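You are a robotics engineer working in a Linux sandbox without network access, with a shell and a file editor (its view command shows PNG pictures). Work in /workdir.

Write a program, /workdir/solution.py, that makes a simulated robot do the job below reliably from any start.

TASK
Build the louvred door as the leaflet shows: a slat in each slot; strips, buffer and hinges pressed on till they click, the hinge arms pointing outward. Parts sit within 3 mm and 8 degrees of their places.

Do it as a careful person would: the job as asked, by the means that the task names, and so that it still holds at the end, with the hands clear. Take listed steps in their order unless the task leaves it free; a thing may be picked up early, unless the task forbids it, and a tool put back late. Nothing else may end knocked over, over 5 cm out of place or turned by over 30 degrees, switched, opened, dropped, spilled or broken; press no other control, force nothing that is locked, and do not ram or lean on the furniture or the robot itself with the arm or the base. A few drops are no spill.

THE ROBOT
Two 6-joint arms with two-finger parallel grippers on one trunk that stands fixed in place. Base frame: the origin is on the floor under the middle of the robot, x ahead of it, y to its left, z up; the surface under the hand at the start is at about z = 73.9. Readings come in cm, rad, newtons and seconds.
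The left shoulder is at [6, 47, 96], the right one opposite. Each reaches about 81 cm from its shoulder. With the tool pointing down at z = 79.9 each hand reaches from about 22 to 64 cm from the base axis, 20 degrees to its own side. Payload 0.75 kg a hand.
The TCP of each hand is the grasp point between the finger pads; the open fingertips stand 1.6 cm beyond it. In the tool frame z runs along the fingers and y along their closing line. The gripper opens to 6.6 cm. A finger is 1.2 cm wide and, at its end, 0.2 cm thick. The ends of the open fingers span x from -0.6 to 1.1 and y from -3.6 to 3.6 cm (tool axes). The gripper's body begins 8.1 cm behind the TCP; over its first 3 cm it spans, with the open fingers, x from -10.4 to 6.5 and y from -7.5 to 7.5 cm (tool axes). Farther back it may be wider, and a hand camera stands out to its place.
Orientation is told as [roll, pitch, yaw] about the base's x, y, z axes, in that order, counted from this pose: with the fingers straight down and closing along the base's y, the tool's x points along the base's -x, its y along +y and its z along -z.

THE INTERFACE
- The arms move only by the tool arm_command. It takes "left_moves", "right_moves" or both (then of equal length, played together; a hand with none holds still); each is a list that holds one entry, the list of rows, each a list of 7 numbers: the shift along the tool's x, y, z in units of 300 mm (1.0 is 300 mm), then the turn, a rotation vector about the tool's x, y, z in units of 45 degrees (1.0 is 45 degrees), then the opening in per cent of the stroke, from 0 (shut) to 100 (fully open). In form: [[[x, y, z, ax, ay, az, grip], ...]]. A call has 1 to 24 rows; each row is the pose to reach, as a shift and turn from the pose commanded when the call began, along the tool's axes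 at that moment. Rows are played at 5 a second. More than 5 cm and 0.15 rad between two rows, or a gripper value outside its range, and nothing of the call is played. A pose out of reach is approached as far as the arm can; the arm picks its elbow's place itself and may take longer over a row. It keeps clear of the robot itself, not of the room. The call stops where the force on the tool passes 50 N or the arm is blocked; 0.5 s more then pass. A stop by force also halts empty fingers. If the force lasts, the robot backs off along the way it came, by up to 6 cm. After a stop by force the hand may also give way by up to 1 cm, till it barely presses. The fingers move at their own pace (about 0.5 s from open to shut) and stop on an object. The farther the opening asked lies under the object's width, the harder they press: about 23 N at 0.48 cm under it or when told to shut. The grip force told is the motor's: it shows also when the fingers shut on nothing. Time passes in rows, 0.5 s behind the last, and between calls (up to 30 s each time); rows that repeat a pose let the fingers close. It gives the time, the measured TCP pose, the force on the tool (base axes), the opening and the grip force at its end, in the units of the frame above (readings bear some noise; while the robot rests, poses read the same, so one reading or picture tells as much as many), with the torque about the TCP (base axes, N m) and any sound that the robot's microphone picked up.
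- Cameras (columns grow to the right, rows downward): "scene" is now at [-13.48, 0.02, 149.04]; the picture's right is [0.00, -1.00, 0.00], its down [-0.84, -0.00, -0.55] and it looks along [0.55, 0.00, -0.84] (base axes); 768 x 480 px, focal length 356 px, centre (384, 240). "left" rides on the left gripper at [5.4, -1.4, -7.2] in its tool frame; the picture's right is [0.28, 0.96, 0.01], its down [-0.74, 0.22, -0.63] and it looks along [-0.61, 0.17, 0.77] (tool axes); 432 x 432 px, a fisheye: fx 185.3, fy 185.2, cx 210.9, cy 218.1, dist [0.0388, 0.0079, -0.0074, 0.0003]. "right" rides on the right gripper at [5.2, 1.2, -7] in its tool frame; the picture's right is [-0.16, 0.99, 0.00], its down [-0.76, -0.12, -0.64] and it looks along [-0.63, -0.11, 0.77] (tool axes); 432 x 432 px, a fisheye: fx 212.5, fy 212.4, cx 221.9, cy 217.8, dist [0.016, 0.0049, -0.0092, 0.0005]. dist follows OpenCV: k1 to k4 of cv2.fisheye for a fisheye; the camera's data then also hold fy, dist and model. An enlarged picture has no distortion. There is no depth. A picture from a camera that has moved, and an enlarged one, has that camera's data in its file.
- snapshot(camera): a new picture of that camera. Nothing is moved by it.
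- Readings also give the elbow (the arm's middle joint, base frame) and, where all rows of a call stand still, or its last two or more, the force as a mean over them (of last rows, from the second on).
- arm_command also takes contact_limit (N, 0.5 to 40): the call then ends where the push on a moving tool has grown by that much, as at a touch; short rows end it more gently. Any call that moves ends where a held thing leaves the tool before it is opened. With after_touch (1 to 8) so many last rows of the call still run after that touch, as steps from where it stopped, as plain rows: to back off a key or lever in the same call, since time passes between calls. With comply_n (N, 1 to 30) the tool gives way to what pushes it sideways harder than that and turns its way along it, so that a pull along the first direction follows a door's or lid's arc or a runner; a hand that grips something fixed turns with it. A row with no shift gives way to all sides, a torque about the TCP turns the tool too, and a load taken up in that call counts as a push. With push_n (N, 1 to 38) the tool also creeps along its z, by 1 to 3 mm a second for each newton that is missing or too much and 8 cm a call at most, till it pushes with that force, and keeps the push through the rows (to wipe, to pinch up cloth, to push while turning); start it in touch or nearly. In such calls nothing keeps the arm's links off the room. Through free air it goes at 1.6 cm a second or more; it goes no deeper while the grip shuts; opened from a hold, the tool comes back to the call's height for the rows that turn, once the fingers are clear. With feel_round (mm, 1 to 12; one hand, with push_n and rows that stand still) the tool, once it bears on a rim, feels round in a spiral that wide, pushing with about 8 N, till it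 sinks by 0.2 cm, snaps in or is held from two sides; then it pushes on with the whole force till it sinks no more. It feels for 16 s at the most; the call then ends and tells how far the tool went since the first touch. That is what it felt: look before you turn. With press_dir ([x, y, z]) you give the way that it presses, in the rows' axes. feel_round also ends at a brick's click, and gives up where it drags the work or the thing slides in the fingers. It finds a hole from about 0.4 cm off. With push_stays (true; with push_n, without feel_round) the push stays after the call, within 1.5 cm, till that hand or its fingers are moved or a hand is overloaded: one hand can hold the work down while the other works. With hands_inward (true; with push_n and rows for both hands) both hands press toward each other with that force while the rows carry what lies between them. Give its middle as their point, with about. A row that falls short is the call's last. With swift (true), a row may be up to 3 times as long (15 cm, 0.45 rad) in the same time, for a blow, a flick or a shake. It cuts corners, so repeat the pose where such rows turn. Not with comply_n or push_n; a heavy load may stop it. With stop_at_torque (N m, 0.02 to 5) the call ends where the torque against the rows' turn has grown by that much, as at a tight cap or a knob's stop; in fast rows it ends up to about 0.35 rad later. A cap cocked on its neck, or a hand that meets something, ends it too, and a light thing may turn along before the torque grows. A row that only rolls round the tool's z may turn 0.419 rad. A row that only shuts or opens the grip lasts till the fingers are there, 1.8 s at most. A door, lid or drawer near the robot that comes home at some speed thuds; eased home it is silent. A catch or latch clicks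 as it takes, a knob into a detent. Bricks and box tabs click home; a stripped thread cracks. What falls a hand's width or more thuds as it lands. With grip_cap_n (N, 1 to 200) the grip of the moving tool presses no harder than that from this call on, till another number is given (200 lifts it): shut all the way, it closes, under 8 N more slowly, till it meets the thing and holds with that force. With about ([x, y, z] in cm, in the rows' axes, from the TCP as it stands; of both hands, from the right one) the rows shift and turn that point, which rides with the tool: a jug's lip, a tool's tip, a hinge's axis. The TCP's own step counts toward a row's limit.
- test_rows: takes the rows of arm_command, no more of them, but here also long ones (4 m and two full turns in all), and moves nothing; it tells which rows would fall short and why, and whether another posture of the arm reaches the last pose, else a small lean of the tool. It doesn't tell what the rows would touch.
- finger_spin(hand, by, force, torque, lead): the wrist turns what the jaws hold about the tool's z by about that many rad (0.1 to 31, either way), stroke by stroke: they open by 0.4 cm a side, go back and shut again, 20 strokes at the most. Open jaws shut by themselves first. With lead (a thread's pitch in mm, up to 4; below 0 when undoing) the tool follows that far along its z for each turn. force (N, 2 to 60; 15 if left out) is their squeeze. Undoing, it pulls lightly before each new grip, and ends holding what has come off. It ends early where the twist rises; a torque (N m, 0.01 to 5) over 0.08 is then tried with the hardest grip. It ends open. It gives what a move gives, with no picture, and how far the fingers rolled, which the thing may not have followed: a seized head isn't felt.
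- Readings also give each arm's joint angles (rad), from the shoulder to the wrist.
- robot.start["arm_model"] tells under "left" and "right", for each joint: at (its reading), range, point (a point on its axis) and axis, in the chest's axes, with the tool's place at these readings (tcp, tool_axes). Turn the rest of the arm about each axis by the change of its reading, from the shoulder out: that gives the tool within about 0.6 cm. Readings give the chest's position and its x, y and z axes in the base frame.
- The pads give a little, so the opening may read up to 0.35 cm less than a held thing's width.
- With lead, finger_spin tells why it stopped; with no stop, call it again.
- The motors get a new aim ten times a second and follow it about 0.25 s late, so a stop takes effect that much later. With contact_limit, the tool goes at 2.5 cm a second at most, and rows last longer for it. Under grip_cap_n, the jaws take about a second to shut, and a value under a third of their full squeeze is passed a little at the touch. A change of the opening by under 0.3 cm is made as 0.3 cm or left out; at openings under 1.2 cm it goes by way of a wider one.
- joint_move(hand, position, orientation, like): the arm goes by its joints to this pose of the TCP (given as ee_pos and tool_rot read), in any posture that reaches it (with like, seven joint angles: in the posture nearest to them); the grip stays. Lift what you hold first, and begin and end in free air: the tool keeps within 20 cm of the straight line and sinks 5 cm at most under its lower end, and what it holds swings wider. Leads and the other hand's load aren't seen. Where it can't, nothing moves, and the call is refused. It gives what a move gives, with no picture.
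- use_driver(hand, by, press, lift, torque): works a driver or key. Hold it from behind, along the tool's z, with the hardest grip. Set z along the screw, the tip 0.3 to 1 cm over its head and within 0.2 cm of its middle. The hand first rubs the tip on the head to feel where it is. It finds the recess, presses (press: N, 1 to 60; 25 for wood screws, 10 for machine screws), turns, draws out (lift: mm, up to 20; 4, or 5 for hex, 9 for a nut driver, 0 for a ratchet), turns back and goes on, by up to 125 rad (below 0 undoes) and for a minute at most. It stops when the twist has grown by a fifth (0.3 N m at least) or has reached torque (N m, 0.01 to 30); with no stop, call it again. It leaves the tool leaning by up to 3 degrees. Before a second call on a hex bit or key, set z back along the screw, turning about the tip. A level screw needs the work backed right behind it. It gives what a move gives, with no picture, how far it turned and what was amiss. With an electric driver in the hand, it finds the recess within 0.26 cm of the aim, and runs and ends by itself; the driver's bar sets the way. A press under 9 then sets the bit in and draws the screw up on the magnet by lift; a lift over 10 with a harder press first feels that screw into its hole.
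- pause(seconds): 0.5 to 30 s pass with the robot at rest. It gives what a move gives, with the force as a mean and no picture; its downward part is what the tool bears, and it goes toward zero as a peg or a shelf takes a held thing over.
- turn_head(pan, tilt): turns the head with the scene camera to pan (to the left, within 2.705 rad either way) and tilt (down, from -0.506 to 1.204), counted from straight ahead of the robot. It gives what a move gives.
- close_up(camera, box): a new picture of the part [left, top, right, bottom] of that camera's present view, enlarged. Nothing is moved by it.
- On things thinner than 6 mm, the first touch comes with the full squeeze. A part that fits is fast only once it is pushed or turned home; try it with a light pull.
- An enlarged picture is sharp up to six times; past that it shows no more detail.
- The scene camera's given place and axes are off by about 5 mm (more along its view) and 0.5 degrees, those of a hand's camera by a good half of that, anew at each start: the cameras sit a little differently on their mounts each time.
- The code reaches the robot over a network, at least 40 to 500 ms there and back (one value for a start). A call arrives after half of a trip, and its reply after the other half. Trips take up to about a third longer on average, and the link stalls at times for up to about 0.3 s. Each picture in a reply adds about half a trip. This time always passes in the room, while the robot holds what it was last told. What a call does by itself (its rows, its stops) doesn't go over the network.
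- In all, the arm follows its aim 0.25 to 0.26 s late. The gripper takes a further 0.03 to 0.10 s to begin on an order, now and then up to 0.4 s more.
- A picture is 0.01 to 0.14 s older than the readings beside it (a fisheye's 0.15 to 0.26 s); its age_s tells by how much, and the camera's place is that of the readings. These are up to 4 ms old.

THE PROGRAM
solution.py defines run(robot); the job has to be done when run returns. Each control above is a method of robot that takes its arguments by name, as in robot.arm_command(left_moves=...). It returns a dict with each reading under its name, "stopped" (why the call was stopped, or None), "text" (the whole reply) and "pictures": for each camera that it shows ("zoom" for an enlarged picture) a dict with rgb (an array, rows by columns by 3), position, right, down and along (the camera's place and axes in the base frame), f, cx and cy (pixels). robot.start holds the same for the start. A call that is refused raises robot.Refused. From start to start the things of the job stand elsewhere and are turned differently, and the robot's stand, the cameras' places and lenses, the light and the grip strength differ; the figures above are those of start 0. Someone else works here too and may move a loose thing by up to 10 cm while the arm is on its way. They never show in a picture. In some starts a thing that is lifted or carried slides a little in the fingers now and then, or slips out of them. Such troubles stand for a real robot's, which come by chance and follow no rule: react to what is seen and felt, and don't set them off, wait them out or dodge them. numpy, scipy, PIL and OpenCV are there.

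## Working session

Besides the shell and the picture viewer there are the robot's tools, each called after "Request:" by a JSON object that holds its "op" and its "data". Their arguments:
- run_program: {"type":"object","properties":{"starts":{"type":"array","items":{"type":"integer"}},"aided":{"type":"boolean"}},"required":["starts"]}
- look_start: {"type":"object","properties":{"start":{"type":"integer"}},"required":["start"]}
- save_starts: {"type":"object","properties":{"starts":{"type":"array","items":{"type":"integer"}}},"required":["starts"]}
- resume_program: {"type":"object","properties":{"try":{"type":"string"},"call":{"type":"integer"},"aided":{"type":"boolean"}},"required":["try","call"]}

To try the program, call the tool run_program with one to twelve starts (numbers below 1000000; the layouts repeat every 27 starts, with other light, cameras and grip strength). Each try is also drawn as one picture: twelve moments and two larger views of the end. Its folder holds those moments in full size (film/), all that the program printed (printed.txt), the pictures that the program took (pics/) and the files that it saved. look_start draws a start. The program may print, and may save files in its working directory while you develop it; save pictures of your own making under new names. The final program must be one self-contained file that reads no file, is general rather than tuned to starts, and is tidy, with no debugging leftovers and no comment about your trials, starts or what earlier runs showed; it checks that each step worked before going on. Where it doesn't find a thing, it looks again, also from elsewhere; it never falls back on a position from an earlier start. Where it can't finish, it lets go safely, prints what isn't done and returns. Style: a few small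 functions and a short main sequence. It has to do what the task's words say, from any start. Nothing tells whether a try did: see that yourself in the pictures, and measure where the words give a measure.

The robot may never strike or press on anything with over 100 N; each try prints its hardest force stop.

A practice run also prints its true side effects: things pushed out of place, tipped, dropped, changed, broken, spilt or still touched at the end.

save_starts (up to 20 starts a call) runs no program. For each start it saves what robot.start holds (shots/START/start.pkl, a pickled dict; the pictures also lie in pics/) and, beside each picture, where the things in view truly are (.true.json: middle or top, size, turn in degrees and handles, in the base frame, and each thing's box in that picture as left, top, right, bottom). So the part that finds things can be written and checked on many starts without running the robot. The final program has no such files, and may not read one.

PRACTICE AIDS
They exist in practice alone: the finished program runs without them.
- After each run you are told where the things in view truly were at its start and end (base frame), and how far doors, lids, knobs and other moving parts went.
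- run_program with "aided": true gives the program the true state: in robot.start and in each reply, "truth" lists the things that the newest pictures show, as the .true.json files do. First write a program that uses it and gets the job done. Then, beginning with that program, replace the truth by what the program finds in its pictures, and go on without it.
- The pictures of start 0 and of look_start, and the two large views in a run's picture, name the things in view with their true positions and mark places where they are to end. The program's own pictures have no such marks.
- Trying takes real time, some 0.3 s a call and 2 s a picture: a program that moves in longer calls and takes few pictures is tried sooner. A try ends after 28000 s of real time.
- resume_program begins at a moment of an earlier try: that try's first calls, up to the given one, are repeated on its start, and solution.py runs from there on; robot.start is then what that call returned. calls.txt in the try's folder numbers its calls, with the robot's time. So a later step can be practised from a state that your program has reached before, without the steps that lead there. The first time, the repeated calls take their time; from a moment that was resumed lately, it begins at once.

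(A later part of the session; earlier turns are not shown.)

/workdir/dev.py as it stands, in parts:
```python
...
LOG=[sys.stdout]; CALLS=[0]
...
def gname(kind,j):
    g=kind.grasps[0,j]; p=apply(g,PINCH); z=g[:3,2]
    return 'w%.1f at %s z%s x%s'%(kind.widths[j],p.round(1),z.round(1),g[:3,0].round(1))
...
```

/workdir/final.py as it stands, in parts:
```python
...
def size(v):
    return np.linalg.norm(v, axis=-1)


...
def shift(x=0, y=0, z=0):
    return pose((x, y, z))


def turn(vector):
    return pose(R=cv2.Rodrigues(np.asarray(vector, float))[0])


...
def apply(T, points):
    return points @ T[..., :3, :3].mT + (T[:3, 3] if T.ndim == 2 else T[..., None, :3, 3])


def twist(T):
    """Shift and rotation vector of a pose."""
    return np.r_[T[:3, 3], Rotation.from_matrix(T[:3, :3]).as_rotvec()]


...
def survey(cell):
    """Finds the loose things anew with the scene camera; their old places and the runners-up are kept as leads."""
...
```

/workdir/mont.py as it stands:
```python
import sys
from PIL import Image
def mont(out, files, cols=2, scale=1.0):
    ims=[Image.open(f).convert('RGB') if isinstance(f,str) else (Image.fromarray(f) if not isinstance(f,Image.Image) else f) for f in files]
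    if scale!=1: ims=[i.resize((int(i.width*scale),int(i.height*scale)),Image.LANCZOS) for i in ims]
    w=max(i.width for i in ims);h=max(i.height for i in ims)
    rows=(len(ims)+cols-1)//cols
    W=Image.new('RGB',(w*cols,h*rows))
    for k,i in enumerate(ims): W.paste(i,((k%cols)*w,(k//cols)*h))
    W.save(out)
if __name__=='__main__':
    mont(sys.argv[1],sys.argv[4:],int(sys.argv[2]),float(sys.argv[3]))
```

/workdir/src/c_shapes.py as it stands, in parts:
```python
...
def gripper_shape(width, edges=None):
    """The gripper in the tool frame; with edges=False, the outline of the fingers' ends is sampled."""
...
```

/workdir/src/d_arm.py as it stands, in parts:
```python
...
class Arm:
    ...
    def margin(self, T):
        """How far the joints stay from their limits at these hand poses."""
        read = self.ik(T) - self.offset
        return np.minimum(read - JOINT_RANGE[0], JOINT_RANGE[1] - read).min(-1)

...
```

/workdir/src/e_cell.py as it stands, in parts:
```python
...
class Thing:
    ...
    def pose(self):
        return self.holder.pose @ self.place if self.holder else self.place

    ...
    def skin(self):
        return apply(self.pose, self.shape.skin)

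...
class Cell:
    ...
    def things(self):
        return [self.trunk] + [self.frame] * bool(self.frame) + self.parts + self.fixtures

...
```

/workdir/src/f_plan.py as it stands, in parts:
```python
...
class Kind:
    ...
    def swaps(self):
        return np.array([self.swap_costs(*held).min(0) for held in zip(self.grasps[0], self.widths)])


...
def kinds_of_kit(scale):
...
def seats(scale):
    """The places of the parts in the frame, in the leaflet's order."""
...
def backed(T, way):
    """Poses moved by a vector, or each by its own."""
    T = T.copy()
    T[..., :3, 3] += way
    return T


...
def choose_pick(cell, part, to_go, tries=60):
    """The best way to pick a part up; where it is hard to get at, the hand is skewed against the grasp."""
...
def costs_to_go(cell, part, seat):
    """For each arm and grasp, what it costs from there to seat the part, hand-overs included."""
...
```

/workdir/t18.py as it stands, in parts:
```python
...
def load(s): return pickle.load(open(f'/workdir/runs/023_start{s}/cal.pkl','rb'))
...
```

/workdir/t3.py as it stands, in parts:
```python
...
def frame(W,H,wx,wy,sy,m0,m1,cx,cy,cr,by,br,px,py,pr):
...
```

```bash
cd /workdir && cat src/h_skills.py
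```

```text
# ---------------------------------------------------------------- handling

LYING_PLAY = np.array([0.3, 0.3, 0.15, 0.015, 0.015, 0.03])
HELD_PLAY = np.array([0.25, 0.04, 0.25, 0.025, 0.06, 0.015])
SLIP = np.array([2.0, 0.02, 0.8, 0.01, 0.5, 0.01])
IN_GRIP_FORCE = 38
PUSH_POINTS = {"strip": [(0, y, 1.55) for y in (0, 6, -6, 0)], "hinge": [(0, 0.2, 2.88)] * 3, "buffer": [(0, 0, 1.2)] * 3}


def look(cell, loose, arms, tag=""):
    """Measures a part, and maybe the frame, anew with these hands' cameras and the scene camera."""
    def slipped(poses, k):
        pinch = part.holder.hand @ pose(PINCH)
        poses = pinch @ scatter(k * SLIP, len(poses)) @ inv(pinch) @ poses
        return poses[clearance(part.shape, (inv(poses) @ pinch)[:, None, :3, 3]) < 0.3]

    def best_fit():
        return max(cell.fit(loose, views).refine(), cell.fit(loose, views).search().refine(), key=lambda fit: fit.score)

    part = next(iter(loose))
    views = [cell.hand_view(arm) for arm in arms] + [cell.zoom(part.skin)]
    if part.holder:
        slip = twist(pose(-PINCH) @ part.place @ part.grasp @ pose(PINCH)) * [1, 0.5, 1, 0.5, 1, 0.5]
        part.place = pose(PINCH) @ untwist(slip) @ pose(-PINCH) @ inv(part.grasp)
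    fits = [(best_fit(), part.place)]
    if part.holder and fits[0][0].worst_match(0) < 0.6:
        keep(cell, "wide", views, loose)
        part.place = inv(part.holder.hand) @ breed(part.kind, views, slipped(np.array([part.pose] * 6000), 1), slipped)
        fits.append((best_fit(), part.place))
    fit, part.place = max(fits, key=lambda pair: pair[0].match(0))
    cell.accept(loose, fit)
    show(fit, tag)
    log("look", tag, [round(float(f.match(0)), 2) for f, _ in fits], tally(fit), "like", min(evidence(cell, part, view)[0] for view in views), *fit.x.reshape(-1, 6)[:len(loose)].round(2))
    keep(cell, tag + part.name, views, loose)
    for index, thing in enumerate(loose):
        colours = min([0.7] + [evidence(cell, thing, view)[0] for view in views]) if thing is not cell.frame else 0.35
        if fit.match(index) + 0.3 * colours < 0.65 or fit.worst_match(index) < 0.27:
            keep(cell, "bad", views, loose)
            raise Failed(f"the {thing.name} is not where it should be")


def approach(arm, goal, way, distances, points=PINCH[None], within=0.25):
    """Nears a hand pose along one line, in steps that each make good the last one's error, till the points are in line."""
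    for distance in distances:
        arm.slide(backed(goal, way * distance))
        if (arm.hand - goal)[:3, 3] @ way - distance > (1.3 if distance == distances[0] else 0.75):
            raise Failed(f"something is in the {arm.name} hand's way")
    for _ in range(3):
        if size(np.cross(apply(arm.hand, points) - apply(goal, points), way)).max() > within:
            arm.slide(backed(goal, way * distances[-1]))
    log("   err", distance, twist(inv(backed(goal, way * distance)) @ arm.hand), arm.q[2])


def close_on(arm, part, width):
    arm.grip(0)
    log("closed", arm.width, width)
    if not width - 0.45 < arm.width < width + 0.6:
        raise Failed(f"the {part.kind.name} is not between the {arm.name} fingers")


def take_hold(cell, thing, pick):
    """Takes the open hand over a thing that lies somewhere, looks at it, and closes the fingers on it."""
    park(cell, cell.other(pick.arm))
    pick.arm.grip(pick.width + SPARE)
    travel(cell, pick.arm, backed(thing.pose @ pick.grasp @ pick.skew, 4 * Z))
    expected = thing.pose[:3, 3]
    look(cell, {thing: LYING_PLAY}, [pick.arm], "pick")
    if size(thing.pose[:3, 3] - expected) > 0.8:
        raise Failed(f"the {thing.name} has been moved")
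    approach(pick.arm, thing.pose @ pick.grasp @ pick.skew, Z, (2.6, 1.6, 0.5, 0))
    close_on(pick.arm, thing, pick.width)


def pick_up(cell, part, pick):
    if not np.isfinite(pick.cost):
        raise Failed(f"no hand can get at the {part.kind.name}")
    take_hold(cell, part, pick)
    part.taken(pick.arm, pick.grasp, pick.width)
    pick.arm.slide(backed(pick.arm.hand, 5 * Z))
    look(cell, {part: HELD_PLAY}, [pick.arm], "lifted")


def frame_moves(cell):
    """Places close by to which the door frame can be drawn by an end rail, each with the hold for that."""
    def room(place):
        return min(cell.room(cell.arms[0], thing.bulk, backed(place @ inv(frame.pose) @ thing.pose, 0.6 * Z)[None], door)[0] for thing in door)

    frame, moves = cell.frame, []
    door = [frame] + cell.held_by(frame)
    for end in (-1, 1):
        frame.kind = Kind("frame", 1, FRAME, cell.scale, [pose()], holds("x", 3.0, [(15 * end, 0, -0.5)], range(-45, 46, 15)))
        hold = choose_pick(cell, frame, dict.fromkeys(cell.arms, frame.kind.costs))
        for along, aside, _ in ring(0, 0, 0, 1, 8):
            place = frame.pose @ shift(3 * along - 12 * end) @ turn(Z * 0.2 * aside) @ shift(12 * end)
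            if hold.cost < AWKWARD_COST and hold.arm.margin(place @ hold.grasp @ hold.skew) > 0.03 and room(place) > room(frame.pose) - 0.1:
                moves.append((place, hold))
    return moves


def make_room(cell, part, seat, cost):
    """Draws the door frame a little aside, if the part is then much easier to fetch and seat than at this cost."""
    park(cell, *cell.arms)
    frame, first, moves, costs = cell.frame, cell.frame.place, frame_moves(cell), []
    for place, _ in moves:
        frame.place = place
        costs.append(choose_pick(cell, part, costs_to_go(cell, part, seat), 20).cost)
    frame.place = first
    log("make room", cost, np.round(costs))
    if min(costs, default=np.inf) < cost - AWKWARD_COST / 2:
        place, hold = moves[np.argmin(costs)]
        take_hold(cell, frame, hold)
        hold.arm.slide(place @ inv(frame.place) @ hold.arm.hand, free=False)
        frame.place = place
        hold.arm.grip(hold.width + SPARE)
        withdraw(cell, hold.arm)
        find_frame(cell, look_over(cell))


def meeting_place(cell, part, grasp):
    """A pose of the part in free air at which both hands reach their grasps with ease, and the scene camera sees it."""
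    def cost_of(i):
        hands = [places[[i]] @ inv(part.place), places[[i]] @ grasp @ shift(z=-3)]
        if min(cell.hand_room(giver, hands[0]), cell.room(giver, gripper_shape(3), hands[1])) < 4:
            return np.inf
        back = inv(cell.overview.eye)
        return costs[i] + 5 * hidden(apply(back @ places[i], part.shape.skin), [(gripper_shape(3), back @ T[0]) for T in hands]).mean()

    giver, taker = part.holder, cell.other(part.holder)
    places = np.tile(np.eye(4), (6000, 1, 1))
    places[:, :3, :3] = Rotation.random(len(places), RANDOM).as_matrix()
    places[:, :3, 3] = RANDOM.uniform((30, -8, 90), (42, 8, 102), (len(places), 3))
    places = places @ inv(grasp)
    costs = cell.varied(np.zeros(len(places)))
    for arm, hands in ((giver, places @ inv(part.place)), (taker, places @ grasp), (taker, places @ grasp @ shift(z=-6))):
        margin = arm.margin(hands)
        costs += np.where(margin > 0.1, 1 / margin.clip(0.1), np.inf) + 2 * arm.side * hands[:, 1, 2]
        costs += 0.3 * np.abs(arm.ik(hands)[:, 3:] - [0, 1.3, arm.q[5]]).sum(1)
    best = np.argsort(costs)[:25]
    return places[best[cheapest([cost_of(i) for i in best], "there is no place for a hand-over")]]


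def hand_over(cell, part, grasp, width):
    giver, taker = part.holder, cell.other(part.holder)
    park(cell, taker)
    travel(cell, giver, meeting_place(cell, part, grasp) @ inv(part.place))
    taker.grip(width + SPARE)
    travel(cell, taker, part.pose @ grasp @ shift(z=-5))
    look(cell, {part: HELD_PLAY}, cell.arms, "meet")
    goal = part.pose @ grasp
    approach(taker, goal, -goal[:3, 2], (2, 0.4, 0))
    close_on(taker, part, width)
    part.taken(taker, grasp, width)
    giver.grip(giver.width + SPARE)
    clear = giver.hand @ shift(z=-5)
    giver.slide(clear)
    if size(giver.hand[:3, 3] - clear[:3, 3]) > 2.5:
        raise Failed(f"the {giver.name} hand has not come free")
    look(cell, {part: HELD_PLAY}, cell.arms, "taken")
    park(cell, giver)


def bring(cell, part, seat):
    """Picks the part up and passes it between the hands till one can seat it; returns the seat as it is turned then."""
    kind, to_go = part.kind, costs_to_go(cell, part, seat)
    distrust = 4 * cell.mishaps if part.holder else 0
    if not part.holder:
        pick = choose_pick(cell, part, to_go)
        if pick.cost > AWKWARD_COST:
            make_room(cell, part, seat, pick.cost)
            to_go = costs_to_go(cell, part, seat)
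            pick = choose_pick(cell, part, to_go)
        pick_up(cell, part, pick)
    for _ in range(5):
        arm, held = part.holder, inv(part.place)
        like = np.argmin(np.abs(kind.grasps - held).sum((2, 3)).min(0))
        direct = seat_costs(cell, arm, part, seat, kind.symmetries @ held, part.width) + kind.costs[like]
        swaps = kind.swap_costs(held, part.width) + to_go[cell.other(arm)]
        if direct.min() + distrust < swaps.min():
            return seat @ kind.symmetries[np.argmin(direct)]
        symmetry, index = cheapest(cell.varied(swaps), f"no hand can take the {kind.name} over")
        log("swap", gname(kind, index), direct.min(), swaps.min())
        hand_over(cell, part, kind.grasps[symmetry, index], kind.widths[index])
        distrust = -1
    raise Failed(f"no hand can seat the {kind.name}")


def post_witness(cell, part):
    """Sets the free hand where its camera sees the held part from the side, which the holding hand's own does not."""
    def merit(hand):
        back = inv(hand @ witness.mount)
        points = apply(back, part.skin)
        scene = [(shape, back @ T) for shape, T in cell.bodies(part.holder) + [(gripper_shape(STROKE), hand)]]
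        seen = ~hidden(points, scene) & (unit(points)[:, 2] > 0.65)
        return np.mean(seen * (0.3 + np.abs(unit(points) @ (back @ part.holder.hand)[:3, 1])) / size(points))

    witness = cell.other(part.holder)
    hands = [hand for distance in (16, 24) for hand in vantages(cell, witness, part.skin.mean(0) - 3 * Z, distance, 0.6, 1200)]
    if hands:
        log("witness", len(hands), 100 * max(map(merit, hands)))
        witness.grip(STROKE)
        travel(cell, witness, max(hands, key=merit))


def misfit(cell, part, seat, way, tag=""):
    """Measures by eye how far the part lies from its seat at most: along the way in, and across it."""
    look(cell, {part: HELD_PLAY if part.holder else LYING_PLAY, cell.frame: FRAME_PLAY}, cell.arms, tag)
    offsets = part.skin - apply(cell.frame.pose @ seat, part.shape.skin)
    log("   misfit", np.abs(offsets @ way).max(), size(np.cross(offsets, way)).max(), twist(inv(cell.frame.pose @ seat) @ part.pose))
    return np.abs(offsets @ way).max(), size(np.cross(offsets, way)).max()


def entries(cell, part, seat, way, mouth, depths):
    """Lines the held part up over the seat's mouth, leads it in till it meets something, and yields; and so again."""
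    def goal(height=0.0):
        return backed(cell.frame.pose @ seat @ inv(part.place), way * height)

    arm = part.holder
    park(cell, cell.other(arm))
    travel(cell, arm, goal(mouth + 3))
    post_witness(cell, part)
    for _ in range(5):
        for heights in ([mouth + 1.7], [mouth + 1.1, mouth + 0.7]):
            approach(arm, goal(), way, heights, within=1)
            misfit(cell, part, seat, way, "hover")
        approach(arm, goal(), way, [mouth + 0.25], apply(part.place, part.shape.skin), 0.12)
        for depth in depths:
            arm.slide(goal(depth), free=False)
            log("   rel", depth, twist(inv(cell.frame.pose @ seat) @ part.pose), force(arm))
            if (arm.hand - goal(depth))[:3, 3] @ way > 0.5:
                break
        yield
        arm.slide(backed(arm.hand, way * 2.5))
    raise Failed(f"the {part.name} does not go in")


def let_go(cell, part):
    """Opens the fingers and draws them back."""
    arm = part.holder
    part.place, part.holder = part.pose, None
    widths = [part.width + spare for spare in (1.4, 1.1, 0.8, 0.6)]
    arm.grip(next((w for w in widths if cell.room(arm, gripper_shape(round(w, 1)), arm.hand[None], [part]) > 0.1), widths[-1]))
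    withdraw(cell, arm)


def withdraw(cell, arm):
    """Moves the hand a little on the straight way that has most room."""
    back = -arm.hand[:3, 2]
    ways = unit(np.array([Z, back, Z + 0.99 * back] + [back + 0.7 * k * arm.hand[:3, 0] for k in (-1, 1)]))
    hands = [np.array([backed(arm.hand, way * d) for d in (0.7, 1.5, 2.5, 4)]) for way in ways]
    merits = [cell.hand_room(arm, path).clip(None, 1.5).sum() - 9 * (arm.margin(path).min() < 0) for path in hands]
    arm.slide(hands[np.argmax(merits)][-1])


def slot_in(cell, part, seat):
    """Slides a slat down its slots."""
    way, mouth = cell.frame.pose[:3, :3] @ seat[:3, 2], 3.65 * cell.scale
    seat = bring(cell, part, seat)
    for _ in entries(cell, part, seat, way, mouth, [mouth - 0.3, mouth - 0.75, mouth - 1.2]):
        height, aside = misfit(cell, part, seat, way, "in")
        if height < mouth - 0.75 and aside < 0.45:
            break
    arm, depths = part.holder, np.array([0.4, 0.7, 1.0, 1.3, 1.6])
    hands = np.array([backed(cell.frame.pose @ seat @ inv(part.place), way * depth) for depth in depths])
    free = cell.room(arm, gripper_shape(round(part.width + 0.8, 1)), hands) > 0.15
    log("   depth", depths[free])
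    arm.slide(hands[np.argmax(free) if free.any() else -1], free=False)
    let_go(cell, part)
    confirm(cell, part, seat)


def push_home(cell, arm, part, seat, point):
    """Presses on a seated part with the shut fingers, as upright as the arm allows. The buffer's tip goes between them."""
    def onto_point(hand):
        ends = apply(hand, FINGER_END)
        return backed(hand, apply(part.pose, np.array(point)) - ends[ends[:, 2] < ends[:, 2].min() + 0.15].mean(0))

    hands = np.array([onto_point(turn(k * np.cross(Z, arm.hand[:3, 2])) @ arm.hand) for k in np.linspace(1.1, 0, 6)])
    hand = hands[cheapest(reach_costs(cell, arm, hands, Z, 2, [part]) + np.arange(6), f"no hand can press the {part.name}")]
    arm.grip(2 if part.name == "buffer" else 0)
    travel(cell, arm, backed(hand, 2.5 * Z))
    confirm(cell, part, seat)
    approach(arm, onto_point(hand), Z, (1.5, 0.7, 0.25), within=0.12)
    arm.grip(0)
    arm.slide(onto_point(hand), free=False)
    arm.press(apply(part.pose, np.array(point)), 42)
    arm.grip(2)
    withdraw(cell, arm)


def press_on(cell, part, seat):
    """Sets a strip, hinge or buffer on its seat and presses it till it clicks: in the grip, and if need be from above."""
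    def clicked():
        return cell.robot.clicks > clicks

    seat = bring(cell, part, seat)
    arm, clicks, mouth = part.holder, cell.robot.clicks, 1.1 * cell.scale
    for _ in entries(cell, part, seat, Z, mouth, [0.9, 0.5, 0.1]):
        if clicked() or misfit(cell, part, seat, Z, "in")[0] < mouth - 0.35:
            break
    arm.press(apply(arm.hand, PINCH) if part.name == "strip" else part.pose[:3, 3], IN_GRIP_FORCE)
    let_go(cell, part)
    for point in PUSH_POINTS[part.name]:
        if not clicked():
            push_home(cell, arm, part, seat, point)
    if not clicked():
        raise Failed(f"the {part.name} does not click home")


def confirm(cell, part, seat):
    """Checks by eye that a part that has been let go sits in its seat."""
    part.place = cell.frame.pose @ seat
    if max(misfit(cell, part, seat, Z, "seated")) > 0.6:
        raise Failed(f"the {part.name} does not sit in its seat")


def retreat(cell):
    """Gets both hands clear and parks them, the empty one first."""
    for arm in sorted(cell.arms, key=lambda arm: len(cell.held_by(arm))):
        if arm.opening == 0 and not cell.held_by(arm):
            arm.grip(arm.width + SPARE)
        if cell.hand_room(arm, arm.hand[None]) < 3:
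            withdraw(cell, arm)
        park(cell, arm)


def recover(cell, part):
    """After a mishap with a part: sees whether it is still held, gets the hands clear, and looks the bench over anew."""
    if part and part.holder in cell.arms:
        part.holder.grip(0)
        if part.holder.width < 0.15:
            part.place, part.holder = part.pose, None
            cell.parts.remove(part)
            cell.leads.append(part)
    retreat(cell)
    survey(cell)
    if part and not part.holder and missing(cell, part.kind):
        hunt(cell, part.kind, part.pose)


def put_down(cell, part):
    """Lays a held part on a free spot of the bench, as low as it will lie."""
    arm, hands = part.holder, np.tile(np.eye(4), (4000, 1, 1))
    hands[:, :3, :3] = Rotation.random(len(hands), RANDOM).as_matrix()
    hands[:, :2, 3] = RANDOM.uniform((28, 0), (58, 50), (len(hands), 2)) * [1, arm.side]
    hands[:, 2, 3] = cell.table + 0.2 - apply(hands @ part.place, part.shape.skin)[..., 2].min(1)
    hands = hands[arm.margin(hands) > 0.2]
    free = (cell.hand_room(arm, hands) > 0.1) & (cell.hand_room(arm, backed(hands, Z)) > 1.1)
    heights = apply(hands @ part.place, part.shape.skin)[..., 2].mean(1)
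    goal = hands[cheapest(np.where(free, heights, np.inf), f"there is no room to lay the {part.name} down")]
    travel(cell, arm, backed(goal, 4 * Z))
    approach(arm, goal, Z, (2, 0.7, 0))
    let_go(cell, part)
```

```bash
cd /workdir && cat t33.py && cat t32.py && ls runs/027_start10 | head -50 && ls shots/10/pics
```

```text
from dev import *
import dev
dev.park=lambda *a:None
class Stop(Exception): pass
def th(cell,thing,pick): print('hold',pick.arm.name,round(pick.cost,1)); raise Stop
dev.take_hold=th
lg=dev.log; dev.log=lambda *a: a[0]!='pick' and lg(*a)
for f,i in (('hard10.pkl',12),('hard17.pkl',12),('runs/027_start14/cell57.pkl',0)):
    cell=pickle.load(open(f,'rb')); cell.mishaps=0; name,seat=seats(cell.scale)[i]; part=[p for p in cell.parts if p.kind.name==name][0]; t=time.time()
    for a in cell.arms: a.read=a.ik(shift(24,54*a.side,110)@TOOL_DOWN)
    p=choose_pick(cell,part,costs_to_go(cell,part,seat))
    try: make_room(cell,part,seat,p.cost)
    except Stop: pass
    print('%.0fs'%(time.time()-t))
from dev import *
for s in (10,17):
    f=sorted(glob.glob(f'runs/027_start{s}/k*_about.pkl'))[-1]; cell,views,name,area=pickle.load(open(f,'rb')); K=cell.kinds[name]; cell.mishaps=0
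    LOG[0]=open('/dev/null','w')
    things=[t for v in views for t in candidates(cell,v,name,K.shape,10,cell.things(),area)]; part=sift(cell,things,views,1,CLOSE_PLAY)[0]; enlist(cell,K,[part],False)
    save_cell(cell,f'hard{s}.pkl')
    print(s,f,part.pose[:3,3],'axis',part.pose[:3,2],[t.skin[t.skin[:,2]<cell.table+.1][[0]].round()[0,:2].tolist() for t in cell.fixtures if t.name=='backdrop'])
    for but in ('none','backdrop','hinge','frame'):
        B=[part]+[t for t in cell.things() if t.name==but]; out=[]
        for arm in cell.arms:
          for amp in (.4,.8):
            best=-9
            for i in range(25):
                sk=pose(PINCH)@turn(RANDOM.uniform(-1,1,3)*[amp,.15,amp])@pose(-PINCH); H=(part.pose@K.grasps@sk).reshape(-1,4,4); W=np.tile(K.widths,24)
                ok=np.minimum(arm.margin(H),arm.margin(backed(H,4*Z)))>.03
                for w in np.unique(W):
                    if (ok&(W==w)).any(): best=max(best,cell.room(arm,gripper_shape(round(w+SPARE,1)),H[ok&(W==w)],B).max())
            out.append(round(float(best),2))
        print('  without',but,out)
    tg=costs_to_go(cell,part,seats(cell.scale)[-1][1]); print('  to_go',[(np.isfinite(v).sum(),v.min().round(1)) for v in tg.values()])
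calls.txt
cell140.pkl
cell201.pkl
cell270.pkl
cell332.pkl
cell396.pkl
cell460.pkl
cell520.pkl
cell579.pkl
cell58.pkl
cell628.pkl
cell678.pkl
cell791.pkl
cell866.pkl
f0058_survey.jpg
f0063_pick.jpg
f0080_survey.jpg
f0085_pick.jpg
f0094_lifted.jpg
f0104_meet.jpg
f0115_taken.jpg
f0122_hover.jpg
f0127_hover.jpg
f0134_in.jpg
f0140_seated.jpg
f0146_pick.jpg
f0155_lifted.jpg
f0164_meet.jpg
f0175_taken.jpg
f0182_hover.jpg
f0187_hover.jpg
f0195_in.jpg
f0201_seated.jpg
f0207_pick.jpg
f0216_lifted.jpg
f0225_meet.jpg
f0236_taken.jpg
f0247_survey.jpg
f0252_hover.jpg
f0257_hover.jpg
f0264_in.jpg
f0270_seated.jpg
f0276_pick.jpg
f0285_lifted.jpg
f0295_meet.jpg
f0306_taken.jpg
f0313_hover.jpg
f0318_hover.jpg
f0326_in.jpg
f0332_seated.jpg
000_left.json
000_left.png
000_left.true.json
000_right.json
000_right.png
000_right.true.json
000_scene.json
000_scene.png
000_scene.true.json
```

```bash
cd /workdir && ls runs/027_start10/*survey.jpg runs/027_start10/*about.jpg && python -c "
import cv2,glob
f=sorted(glob.glob('runs/027_start10/*survey.jpg'))
a=cv2.imread(f[0]); b=cv2.imread(f[-1]); print(a.shape)
import numpy as np
cv2.imwrite('v.png',np.vstack([cv2.resize(x,None,fx=.45,fy=.45,interpolation=cv2.INTER_AREA) for x in (a,b)]))
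" && python t32.py
```

```text
runs/027_start10/f0058_survey.jpg
runs/027_start10/f0080_survey.jpg
runs/027_start10/f0247_survey.jpg
runs/027_start10/f0588_about.jpg
runs/027_start10/f0637_about.jpg
runs/027_start10/f0688_about.jpg
runs/027_start10/f0801_about.jpg
runs/027_start10/f0810_survey.jpg
runs/027_start10/f0818_about.jpg
runs/027_start10/f0827_about.jpg
runs/027_start10/f0875_survey.jpg
runs/027_start10/f0882_about.jpg
runs/027_start10/f0891_about.jpg
runs/027_start10/f0899_about.jpg
runs/027_start10/f0909_about.jpg
runs/027_start10/f0918_about.jpg
runs/027_start10/f0926_about.jpg
runs/027_start10/f0935_about.jpg
runs/027_start10/f0945_about.jpg
runs/027_start10/f0954_survey.jpg
runs/027_start10/f0962_about.jpg
runs/027_start10/f0970_survey.jpg
runs/027_start10/f0979_about.jpg
runs/027_start10/f0987_survey.jpg
runs/027_start10/f0994_about.jpg
runs/027_start10/f1003_survey.jpg
runs/027_start10/f1010_about.jpg
runs/027_start10/f1018_survey.jpg
runs/027_start10/f1027_about.jpg
runs/027_start10/f1035_survey.jpg
runs/027_start10/f1043_about.jpg
runs/027_start10/f1051_survey.jpg
runs/027_start10/f1059_about.jpg
(960, 2304, 3)
10 runs/027_start10/k1059_about.pkl [58.83  -3.768 74.874] axis [ 0.985 -0.174  0.006] [[71.0, -93.0], [85.0, -77.0], [92.0, -19.0], [60.0, 24.0], [83.0, 79.0], [75.0, 88.0], [64.0, 85.0]]
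  without none [-9.0, -1.76, -0.66, -0.72]
  without backdrop [-9.0, -1.63, -0.68, -0.69]
  without hinge [-9.0, -1.65, -0.55, -0.29]
  without frame [-9.0, -1.28, -0.36, -0.45]
  to_go [(np.int64(19), np.float64(0.9)), (np.int64(19), np.float64(1.0))]
17 runs/027_start17/k1066_about.pkl [ 58.348 -13.768  74.333] axis [-0.957  0.285 -0.057] [[72.0, -92.0], [85.0, -78.0], [58.0, -19.0], [94.0, 29.0], [85.0, 80.0], [74.0, 81.0], [69.0, 91.0]]
  without none [-9.0, -9.0, -0.02, 0.04]
  without backdrop [-9.0, -9.0, 0.34, 0.35]
  without hinge [-9.0, -9.0, -0.12, -0.0]
  without frame [-9.0, -9.0, 0.23, 0.24]
  to_go [(np.int64(18), np.float64(0.9)), (np.int64(18), np.float64(1.5))]
```

View /workdir/v.png

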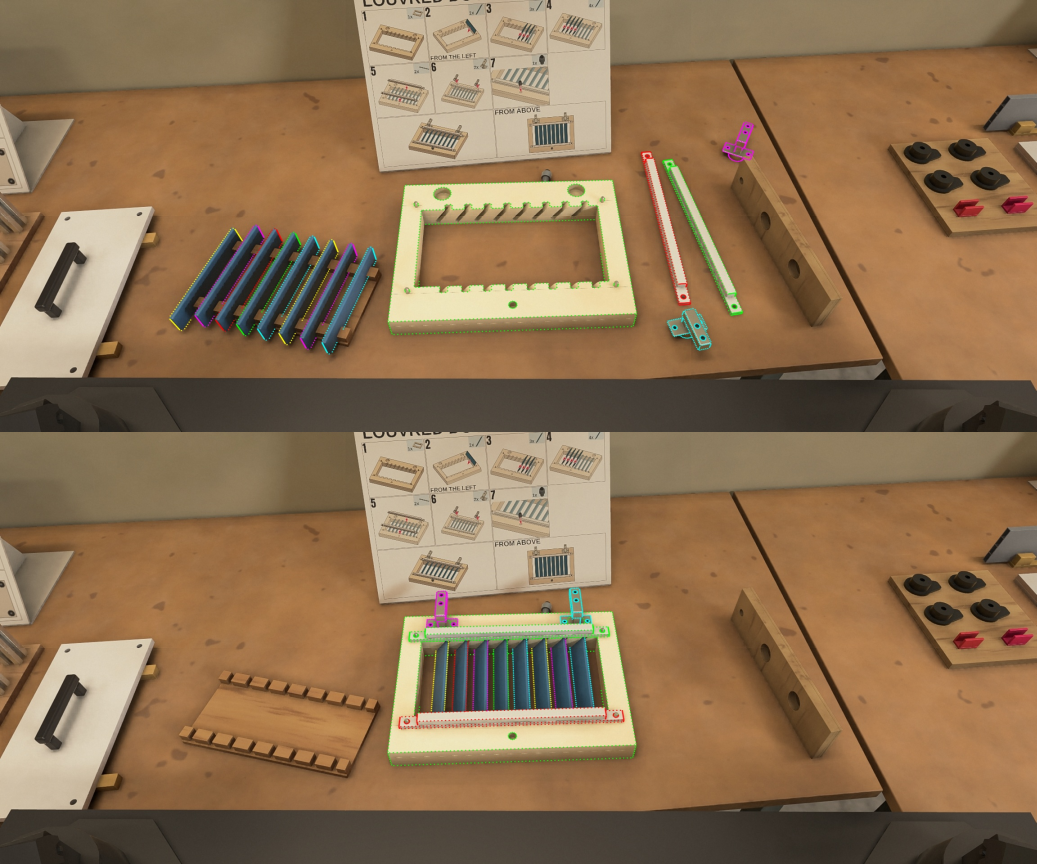

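```bash
cd /workdir && cat > t34.py <<'E'
from dev import *
import dev
LOG[0]=open('/dev/null','w')
cell=pickle.load(open('hard10.pkl','rb')); cell.mishaps=0; name,seat=seats(cell.scale)[12]; part=[p for p in cell.parts if p.kind.name==name][0]
for a in cell.arms: a.read=a.ik(shift(24,54*a.side,110)@TOOL_DOWN)
F=cell.frame.place; print(twist(F), apply(inv(F),part.pose[:3,3]))
for end in (-1,1):
  for al in (-6,-3,0,3,6):
    row=[]
    for a in (0,.2,.3,.4):
        cell.frame.place=F@shift(al-12*end)@turn(Z*-a*end)@shift(12*end); t=time.time()
        p=choose_pick(cell,part,costs_to_go(cell,part,seat),20); row.append('%5.0f%s(%.1f)'%(p.cost,p.arm.name[0],size((cell.frame.place-F)[:3,3])))
    print(end,al,*row,'%.1fs'%(time.time()-t))
E
python t34.py
```

```text
[42.219  1.986 77.939  0.     0.    -1.532] [ 6.395 16.375 -3.065]
-1 -6   infl(6.0)    93r(6.2)   infl(6.5)   infl(6.9) 0.7s
-1 -3   infl(3.0)   infl(3.6)   infl(4.3)   infl(5.1) 0.7s
-1 0   infl(0.0)   infl(2.4)   infl(3.6)   infl(4.8) 0.7s
-1 3   infl(3.0)   infl(4.0)   infl(5.0)   infl(6.1) 0.7s
-1 6   infl(6.0)   infl(6.7)   infl(7.4)   infl(8.4) 0.7s
1 -6   infl(6.0)   infl(6.7)   infl(7.4)    58r(8.4) 0.7s
1 -3   infl(3.0)   infl(4.0)   infl(5.0)    61r(6.1) 0.7s
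1 0   infl(0.0)   infl(2.4)    60r(3.6)    58r(4.8) 0.7s
1 3   infl(3.0)   infl(3.6)    60r(4.3)   infl(5.1) 0.7s
1 6   infl(6.0)   infl(6.2)   infl(6.5)    58r(6.9) 0.7s
```

```bash
cd /workdir && cat > t35.py <<'E'
from dev import *
import dev
cell=pickle.load(open('hard10.pkl','rb')); cell.mishaps=0; name,seat=seats(cell.scale)[12]; part=[p for p in cell.parts if p.kind.name==name][0]
for a in cell.arms: a.read=a.ik(shift(24,54*a.side,110)@TOOL_DOWN)
print(cell.table,cell.scale,part.pose[:3,3],[a.offset for a in cell.arms])
for t in cell.fixtures: print(t.name,t.skin[t.skin[:,2]<cell.table+.1].min(0),t.skin[t.skin[:,2]<cell.table+.1].max(0))
K=part.kind; arm=cell.arms[1]; tg=costs_to_go(cell,part,seat)
H=(part.pose@K.grasps); m=np.minimum(arm.margin(H),arm.margin(backed(H,4*Z)))
for s,j in zip(*np.nonzero((m>.03)&(np.abs(H[...,2,1])<.6)&(H[...,2,2]<-.5))):
    g=gripper_shape(round(K.widths[j]+SPARE,1)); h=H[s,j]
    r={t.name+str(i):float(gap(t.bulk,g,inv(t.pose)@h)) for i,t in enumerate(cell.things()) if t is not part}
    print(K.widths[j],h[:3,2].round(2),h[:3,0].round(1),'m%.2f'%m[s,j],'table %.2f'%(apply(h,g.skin)[:,2].min()-cell.table),{k:round(v,1) for k,v in r.items() if v<.3},tg[arm][j].round(1))
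E
python t35.py
```

```text
74.39847363375135 1.0412232285666454 [58.83  -3.768 74.874] [array([ 0.02 , -0.012,  0.005, -0.063,  0.005,  0.015]), array([-0.03 , -0.012,  0.007,  0.062,  0.024, -0.048])]
backdrop [  70.548 -106.602   74.398] [100.035 -77.027  74.398]
backdrop [ 85.408 -87.638  74.398] [112.75  -60.428  74.398]
backdrop [ 91.789 -60.428  74.398] [115.706 -16.657  74.398]
backdrop [ 60.138 -13.108  74.398] [84.663 26.249 74.398]
backdrop [83.36  33.724 74.398] [107.805  81.418  74.398]
backdrop [75.295 79.441 74.398] [ 98.164 101.766  74.398]
backdrop [63.857 84.451 74.398] [ 73.011 105.159  74.398]
1.7 [ 0.54  0.14 -0.83] [-0.8  0.3 -0.5] m0.04 table -0.53 {'frame1': -1.2, 'slat2': -0.2, 'strip11': -0.2, 'hinge13': -1.1} inf
1.7 [ 0.73  0.06 -0.68] [-0.7  0.3 -0.7] m0.06 table -0.57 {'frame1': -1.7, 'slat2': -0.3, 'slat3': 0.1, 'slat4': -0.7, 'slat8': -0.4, 'strip11': -0.9, 'hinge13': -1.1} inf
1.7 [ 0.34  0.43 -0.83] [-0.9  0.3 -0.2] m0.09 table -0.83 {'frame1': -0.8, 'strip11': 0.1, 'hinge13': -0.6} 12.9
1.7 [ 0.57  0.34 -0.74] [-0.8  0.4 -0.4] m0.16 table -0.89 {'frame1': -1.4, 'slat2': -0.0, 'strip11': -0.8, 'hinge13': -1.5} inf
1.7 [ 0.76  0.23 -0.61] [-0.6  0.5 -0.6] m0.14 table -0.92 {'frame1': -1.6, 'slat2': -0.5, 'slat3': -0.9, 'slat4': -0.7, 'slat8': 0.0, 'strip11': -2.1, 'hinge13': -1.2} inf
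1.7 [ 0.73  0.06 -0.68] [ 0.7 -0.3  0.7] m0.06 table -0.77 {'frame1': -1.6, 'slat2': -0.1, 'slat3': 0.1, 'slat4': -1.7, 'slat8': -1.8, 'strip11': -1.2, 'hinge13': -1.1} inf
1.7 [ 0.54  0.14 -0.83] [ 0.8 -0.3  0.5] m0.05 table -0.53 {'frame1': -1.3, 'slat4': 0.1, 'strip11': -0.3, 'hinge13': -1.1} inf
1.7 [ 0.76  0.23 -0.61] [ 0.6 -0.5  0.6] m0.14 table -1.43 {'frame1': -1.8, 'slat2': -0.3, 'slat3': -0.9, 'slat4': -2.2, 'slat8': -1.4, 'strip11': -2.2, 'hinge13': -1.1} inf
1.7 [ 0.57  0.34 -0.74] [ 0.8 -0.4  0.4] m0.16 table -0.90 {'frame1': -1.4, 'slat2': -0.3, 'slat4': 0.0, 'strip11': -1.3, 'hinge13': -1.5} inf
1.7 [ 0.34  0.43 -0.83] [ 0.9 -0.3  0.2] m0.10 table -0.83 {'frame1': -1.1, 'hinge13': -0.6} inf
```

```bash
cd /workdir && cat > t36.py <<'E'
from dev import *
cell=pickle.load(open('hard10.pkl','rb')); cell.mishaps=0; name,seat=seats(cell.scale)[12]; part=[p for p in cell.parts if p.kind.name==name][0]
for a in cell.arms: a.read=a.ik(shift(24,54*a.side,110)@TOOL_DOWN)
K=part.kind=kinds_of_kit(cell.scale)['buffer']; tg=costs_to_go(cell,part,seat)
for j in range(len(K.widths)): print(j,gname(K,j),[round(float(tg[a][j]),1) for a in cell.arms],np.flatnonzero(np.isfinite(K.swaps[j])))
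E
python t36.py
```

```text
0 w1.7 at [-0.  -0.   0.8] z[-0.1  0.3  1. ] x[ 0.3 -0.9  0.3] [inf, inf] []
1 w1.7 at [-0.   0.   0.8] z[-0.1  0.5  0.9] x[ 0.2 -0.8  0.5] [inf, inf] []
2 w1.7 at [0.  0.  0.8] z[-0.2  0.7  0.7] x[ 0.2 -0.7  0.7] [inf, inf] [27]
3 w1.7 at [0.  0.  0.8] z[-0.2  0.8  0.5] x[ 0.1 -0.5  0.9] [inf, inf] [27]
4 w1.7 at [-0.   0.   0.8] z[-0.3  0.9  0.3] x[ 0.1 -0.2  1. ] [inf, inf] [27]
5 w1.7 at [0.  0.  0.8] z[-0.3  1.  -0. ] x[0. 0. 1.] [12.5, 12.6] [24 25 26 27]
6 w1.7 at [-0.   0.   0.8] z[-0.3  0.9 -0.3] x[-0.1  0.3  1. ] [11.8, 11.9] [24 25 26 27]
7 w1.7 at [0.  0.  0.8] z[-0.2  0.8 -0.5] x[-0.1  0.5  0.9] [11.6, 11.7] [24 25 26 27]
8 w1.7 at [0.  0.  0.8] z[-0.2  0.7 -0.7] x[-0.2  0.7  0.7] [4.7, 4.4] [24 25 26]
9 w1.7 at [ 0.  -0.   0.8] z[-0.1  0.5 -0.9] x[-0.2  0.8  0.5] [2.5, 2.1] [24 25 26]
10 w1.7 at [0.  0.  0.8] z[-0.1  0.2 -1. ] x[-0.3  0.9  0.3] [1.1, 1.1] [24 25 26]
11 w1.7 at [0.  0.  0.8] z[ 0. -0. -1.] x[-0.3  1.  -0. ] [0.9, 1.0] [23 24 25 26]
12 w1.7 at [ 0.  -0.   0.8] z[ 0.1 -0.3 -1. ] x[-0.3  0.9 -0.3] [1.1, 1.1] [24 25 26]
13 w1.7 at [0.  0.  0.8] z[ 0.1 -0.5 -0.9] x[-0.2  0.8 -0.5] [1.5, 1.5] [24 25 26]
14 w1.7 at [0.  0.  0.8] z[ 0.2 -0.7 -0.7] x[-0.2  0.7 -0.7] [2.4, 2.2] [24 25 26]
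15 w1.7 at [-0.  -0.   0.8] z[ 0.2 -0.8 -0.5] x[-0.1  0.5 -0.9] [11.6, 11.7] [24 25 26]
16 w1.7 at [ 0.  -0.   0.8] z[ 0.3 -0.9 -0.3] x[-0.1  0.2 -1. ] [11.6, 11.7] [24 25 26 27]
17 w1.7 at [ 0.  -0.   0.8] z[ 0.3 -1.   0. ] x[ 0. -0. -1.] [12.1, 12.2] [24 25 26 27]
18 w1.7 at [ 0.  -0.   0.8] z[ 0.3 -0.9  0.3] x[ 0.1 -0.3 -1. ] [12.8, 12.9] [24 25 26 27]
19 w1.7 at [-0.   0.   0.8] z[ 0.2 -0.8  0.5] x[ 0.1 -0.5 -0.9] [inf, inf] [27]
20 w1.7 at [0.  0.  0.8] z[ 0.2 -0.7  0.7] x[ 0.2 -0.7 -0.7] [inf, inf] [27]
21 w1.7 at [-0.   0.   0.8] z[ 0.1 -0.5  0.9] x[ 0.2 -0.8 -0.5] [inf, inf] [27]
22 w1.7 at [0.  0.  0.8] z[ 0.1 -0.3  1. ] x[ 0.3 -0.9 -0.3] [inf, inf] []
23 w1.7 at [0.  0.  0.8] z[-0. -0.  1.] x[ 0.3 -1.   0. ] [7.3, 7.2] [11]
24 w1.0 at [-0.  -0.  -0.8] z[-0.1  0.3  1. ] x[ 0.3 -0.9  0.3] [6.3, 6.2] [ 5  6  7  8  9 10 11 12 13 14 15 16 17 18]
25 w1.0 at [ 0.   0.  -0.8] z[ 0.1 -0.3  1. ] x[ 0.3 -0.9 -0.3] [6.3, 6.2] [ 5  6  7  8  9 10 11 12 13 14 15 16 17 18]
26 w1.0 at [ 0.   0.  -0.8] z[-0. -0.  1.] x[ 0.3 -1.   0. ] [6.0, 5.9] [ 5  6  7  8  9 10 11 12 13 14 15 16 17 18]
27 w3.0 at [-0.1 -0.   0.4] z[-1.  -0.3 -0. ] x[-0.3  1.  -0. ] [19.0, 18.9] [ 2  3  4  5  6  7 16 17 18 19 20 21]
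```

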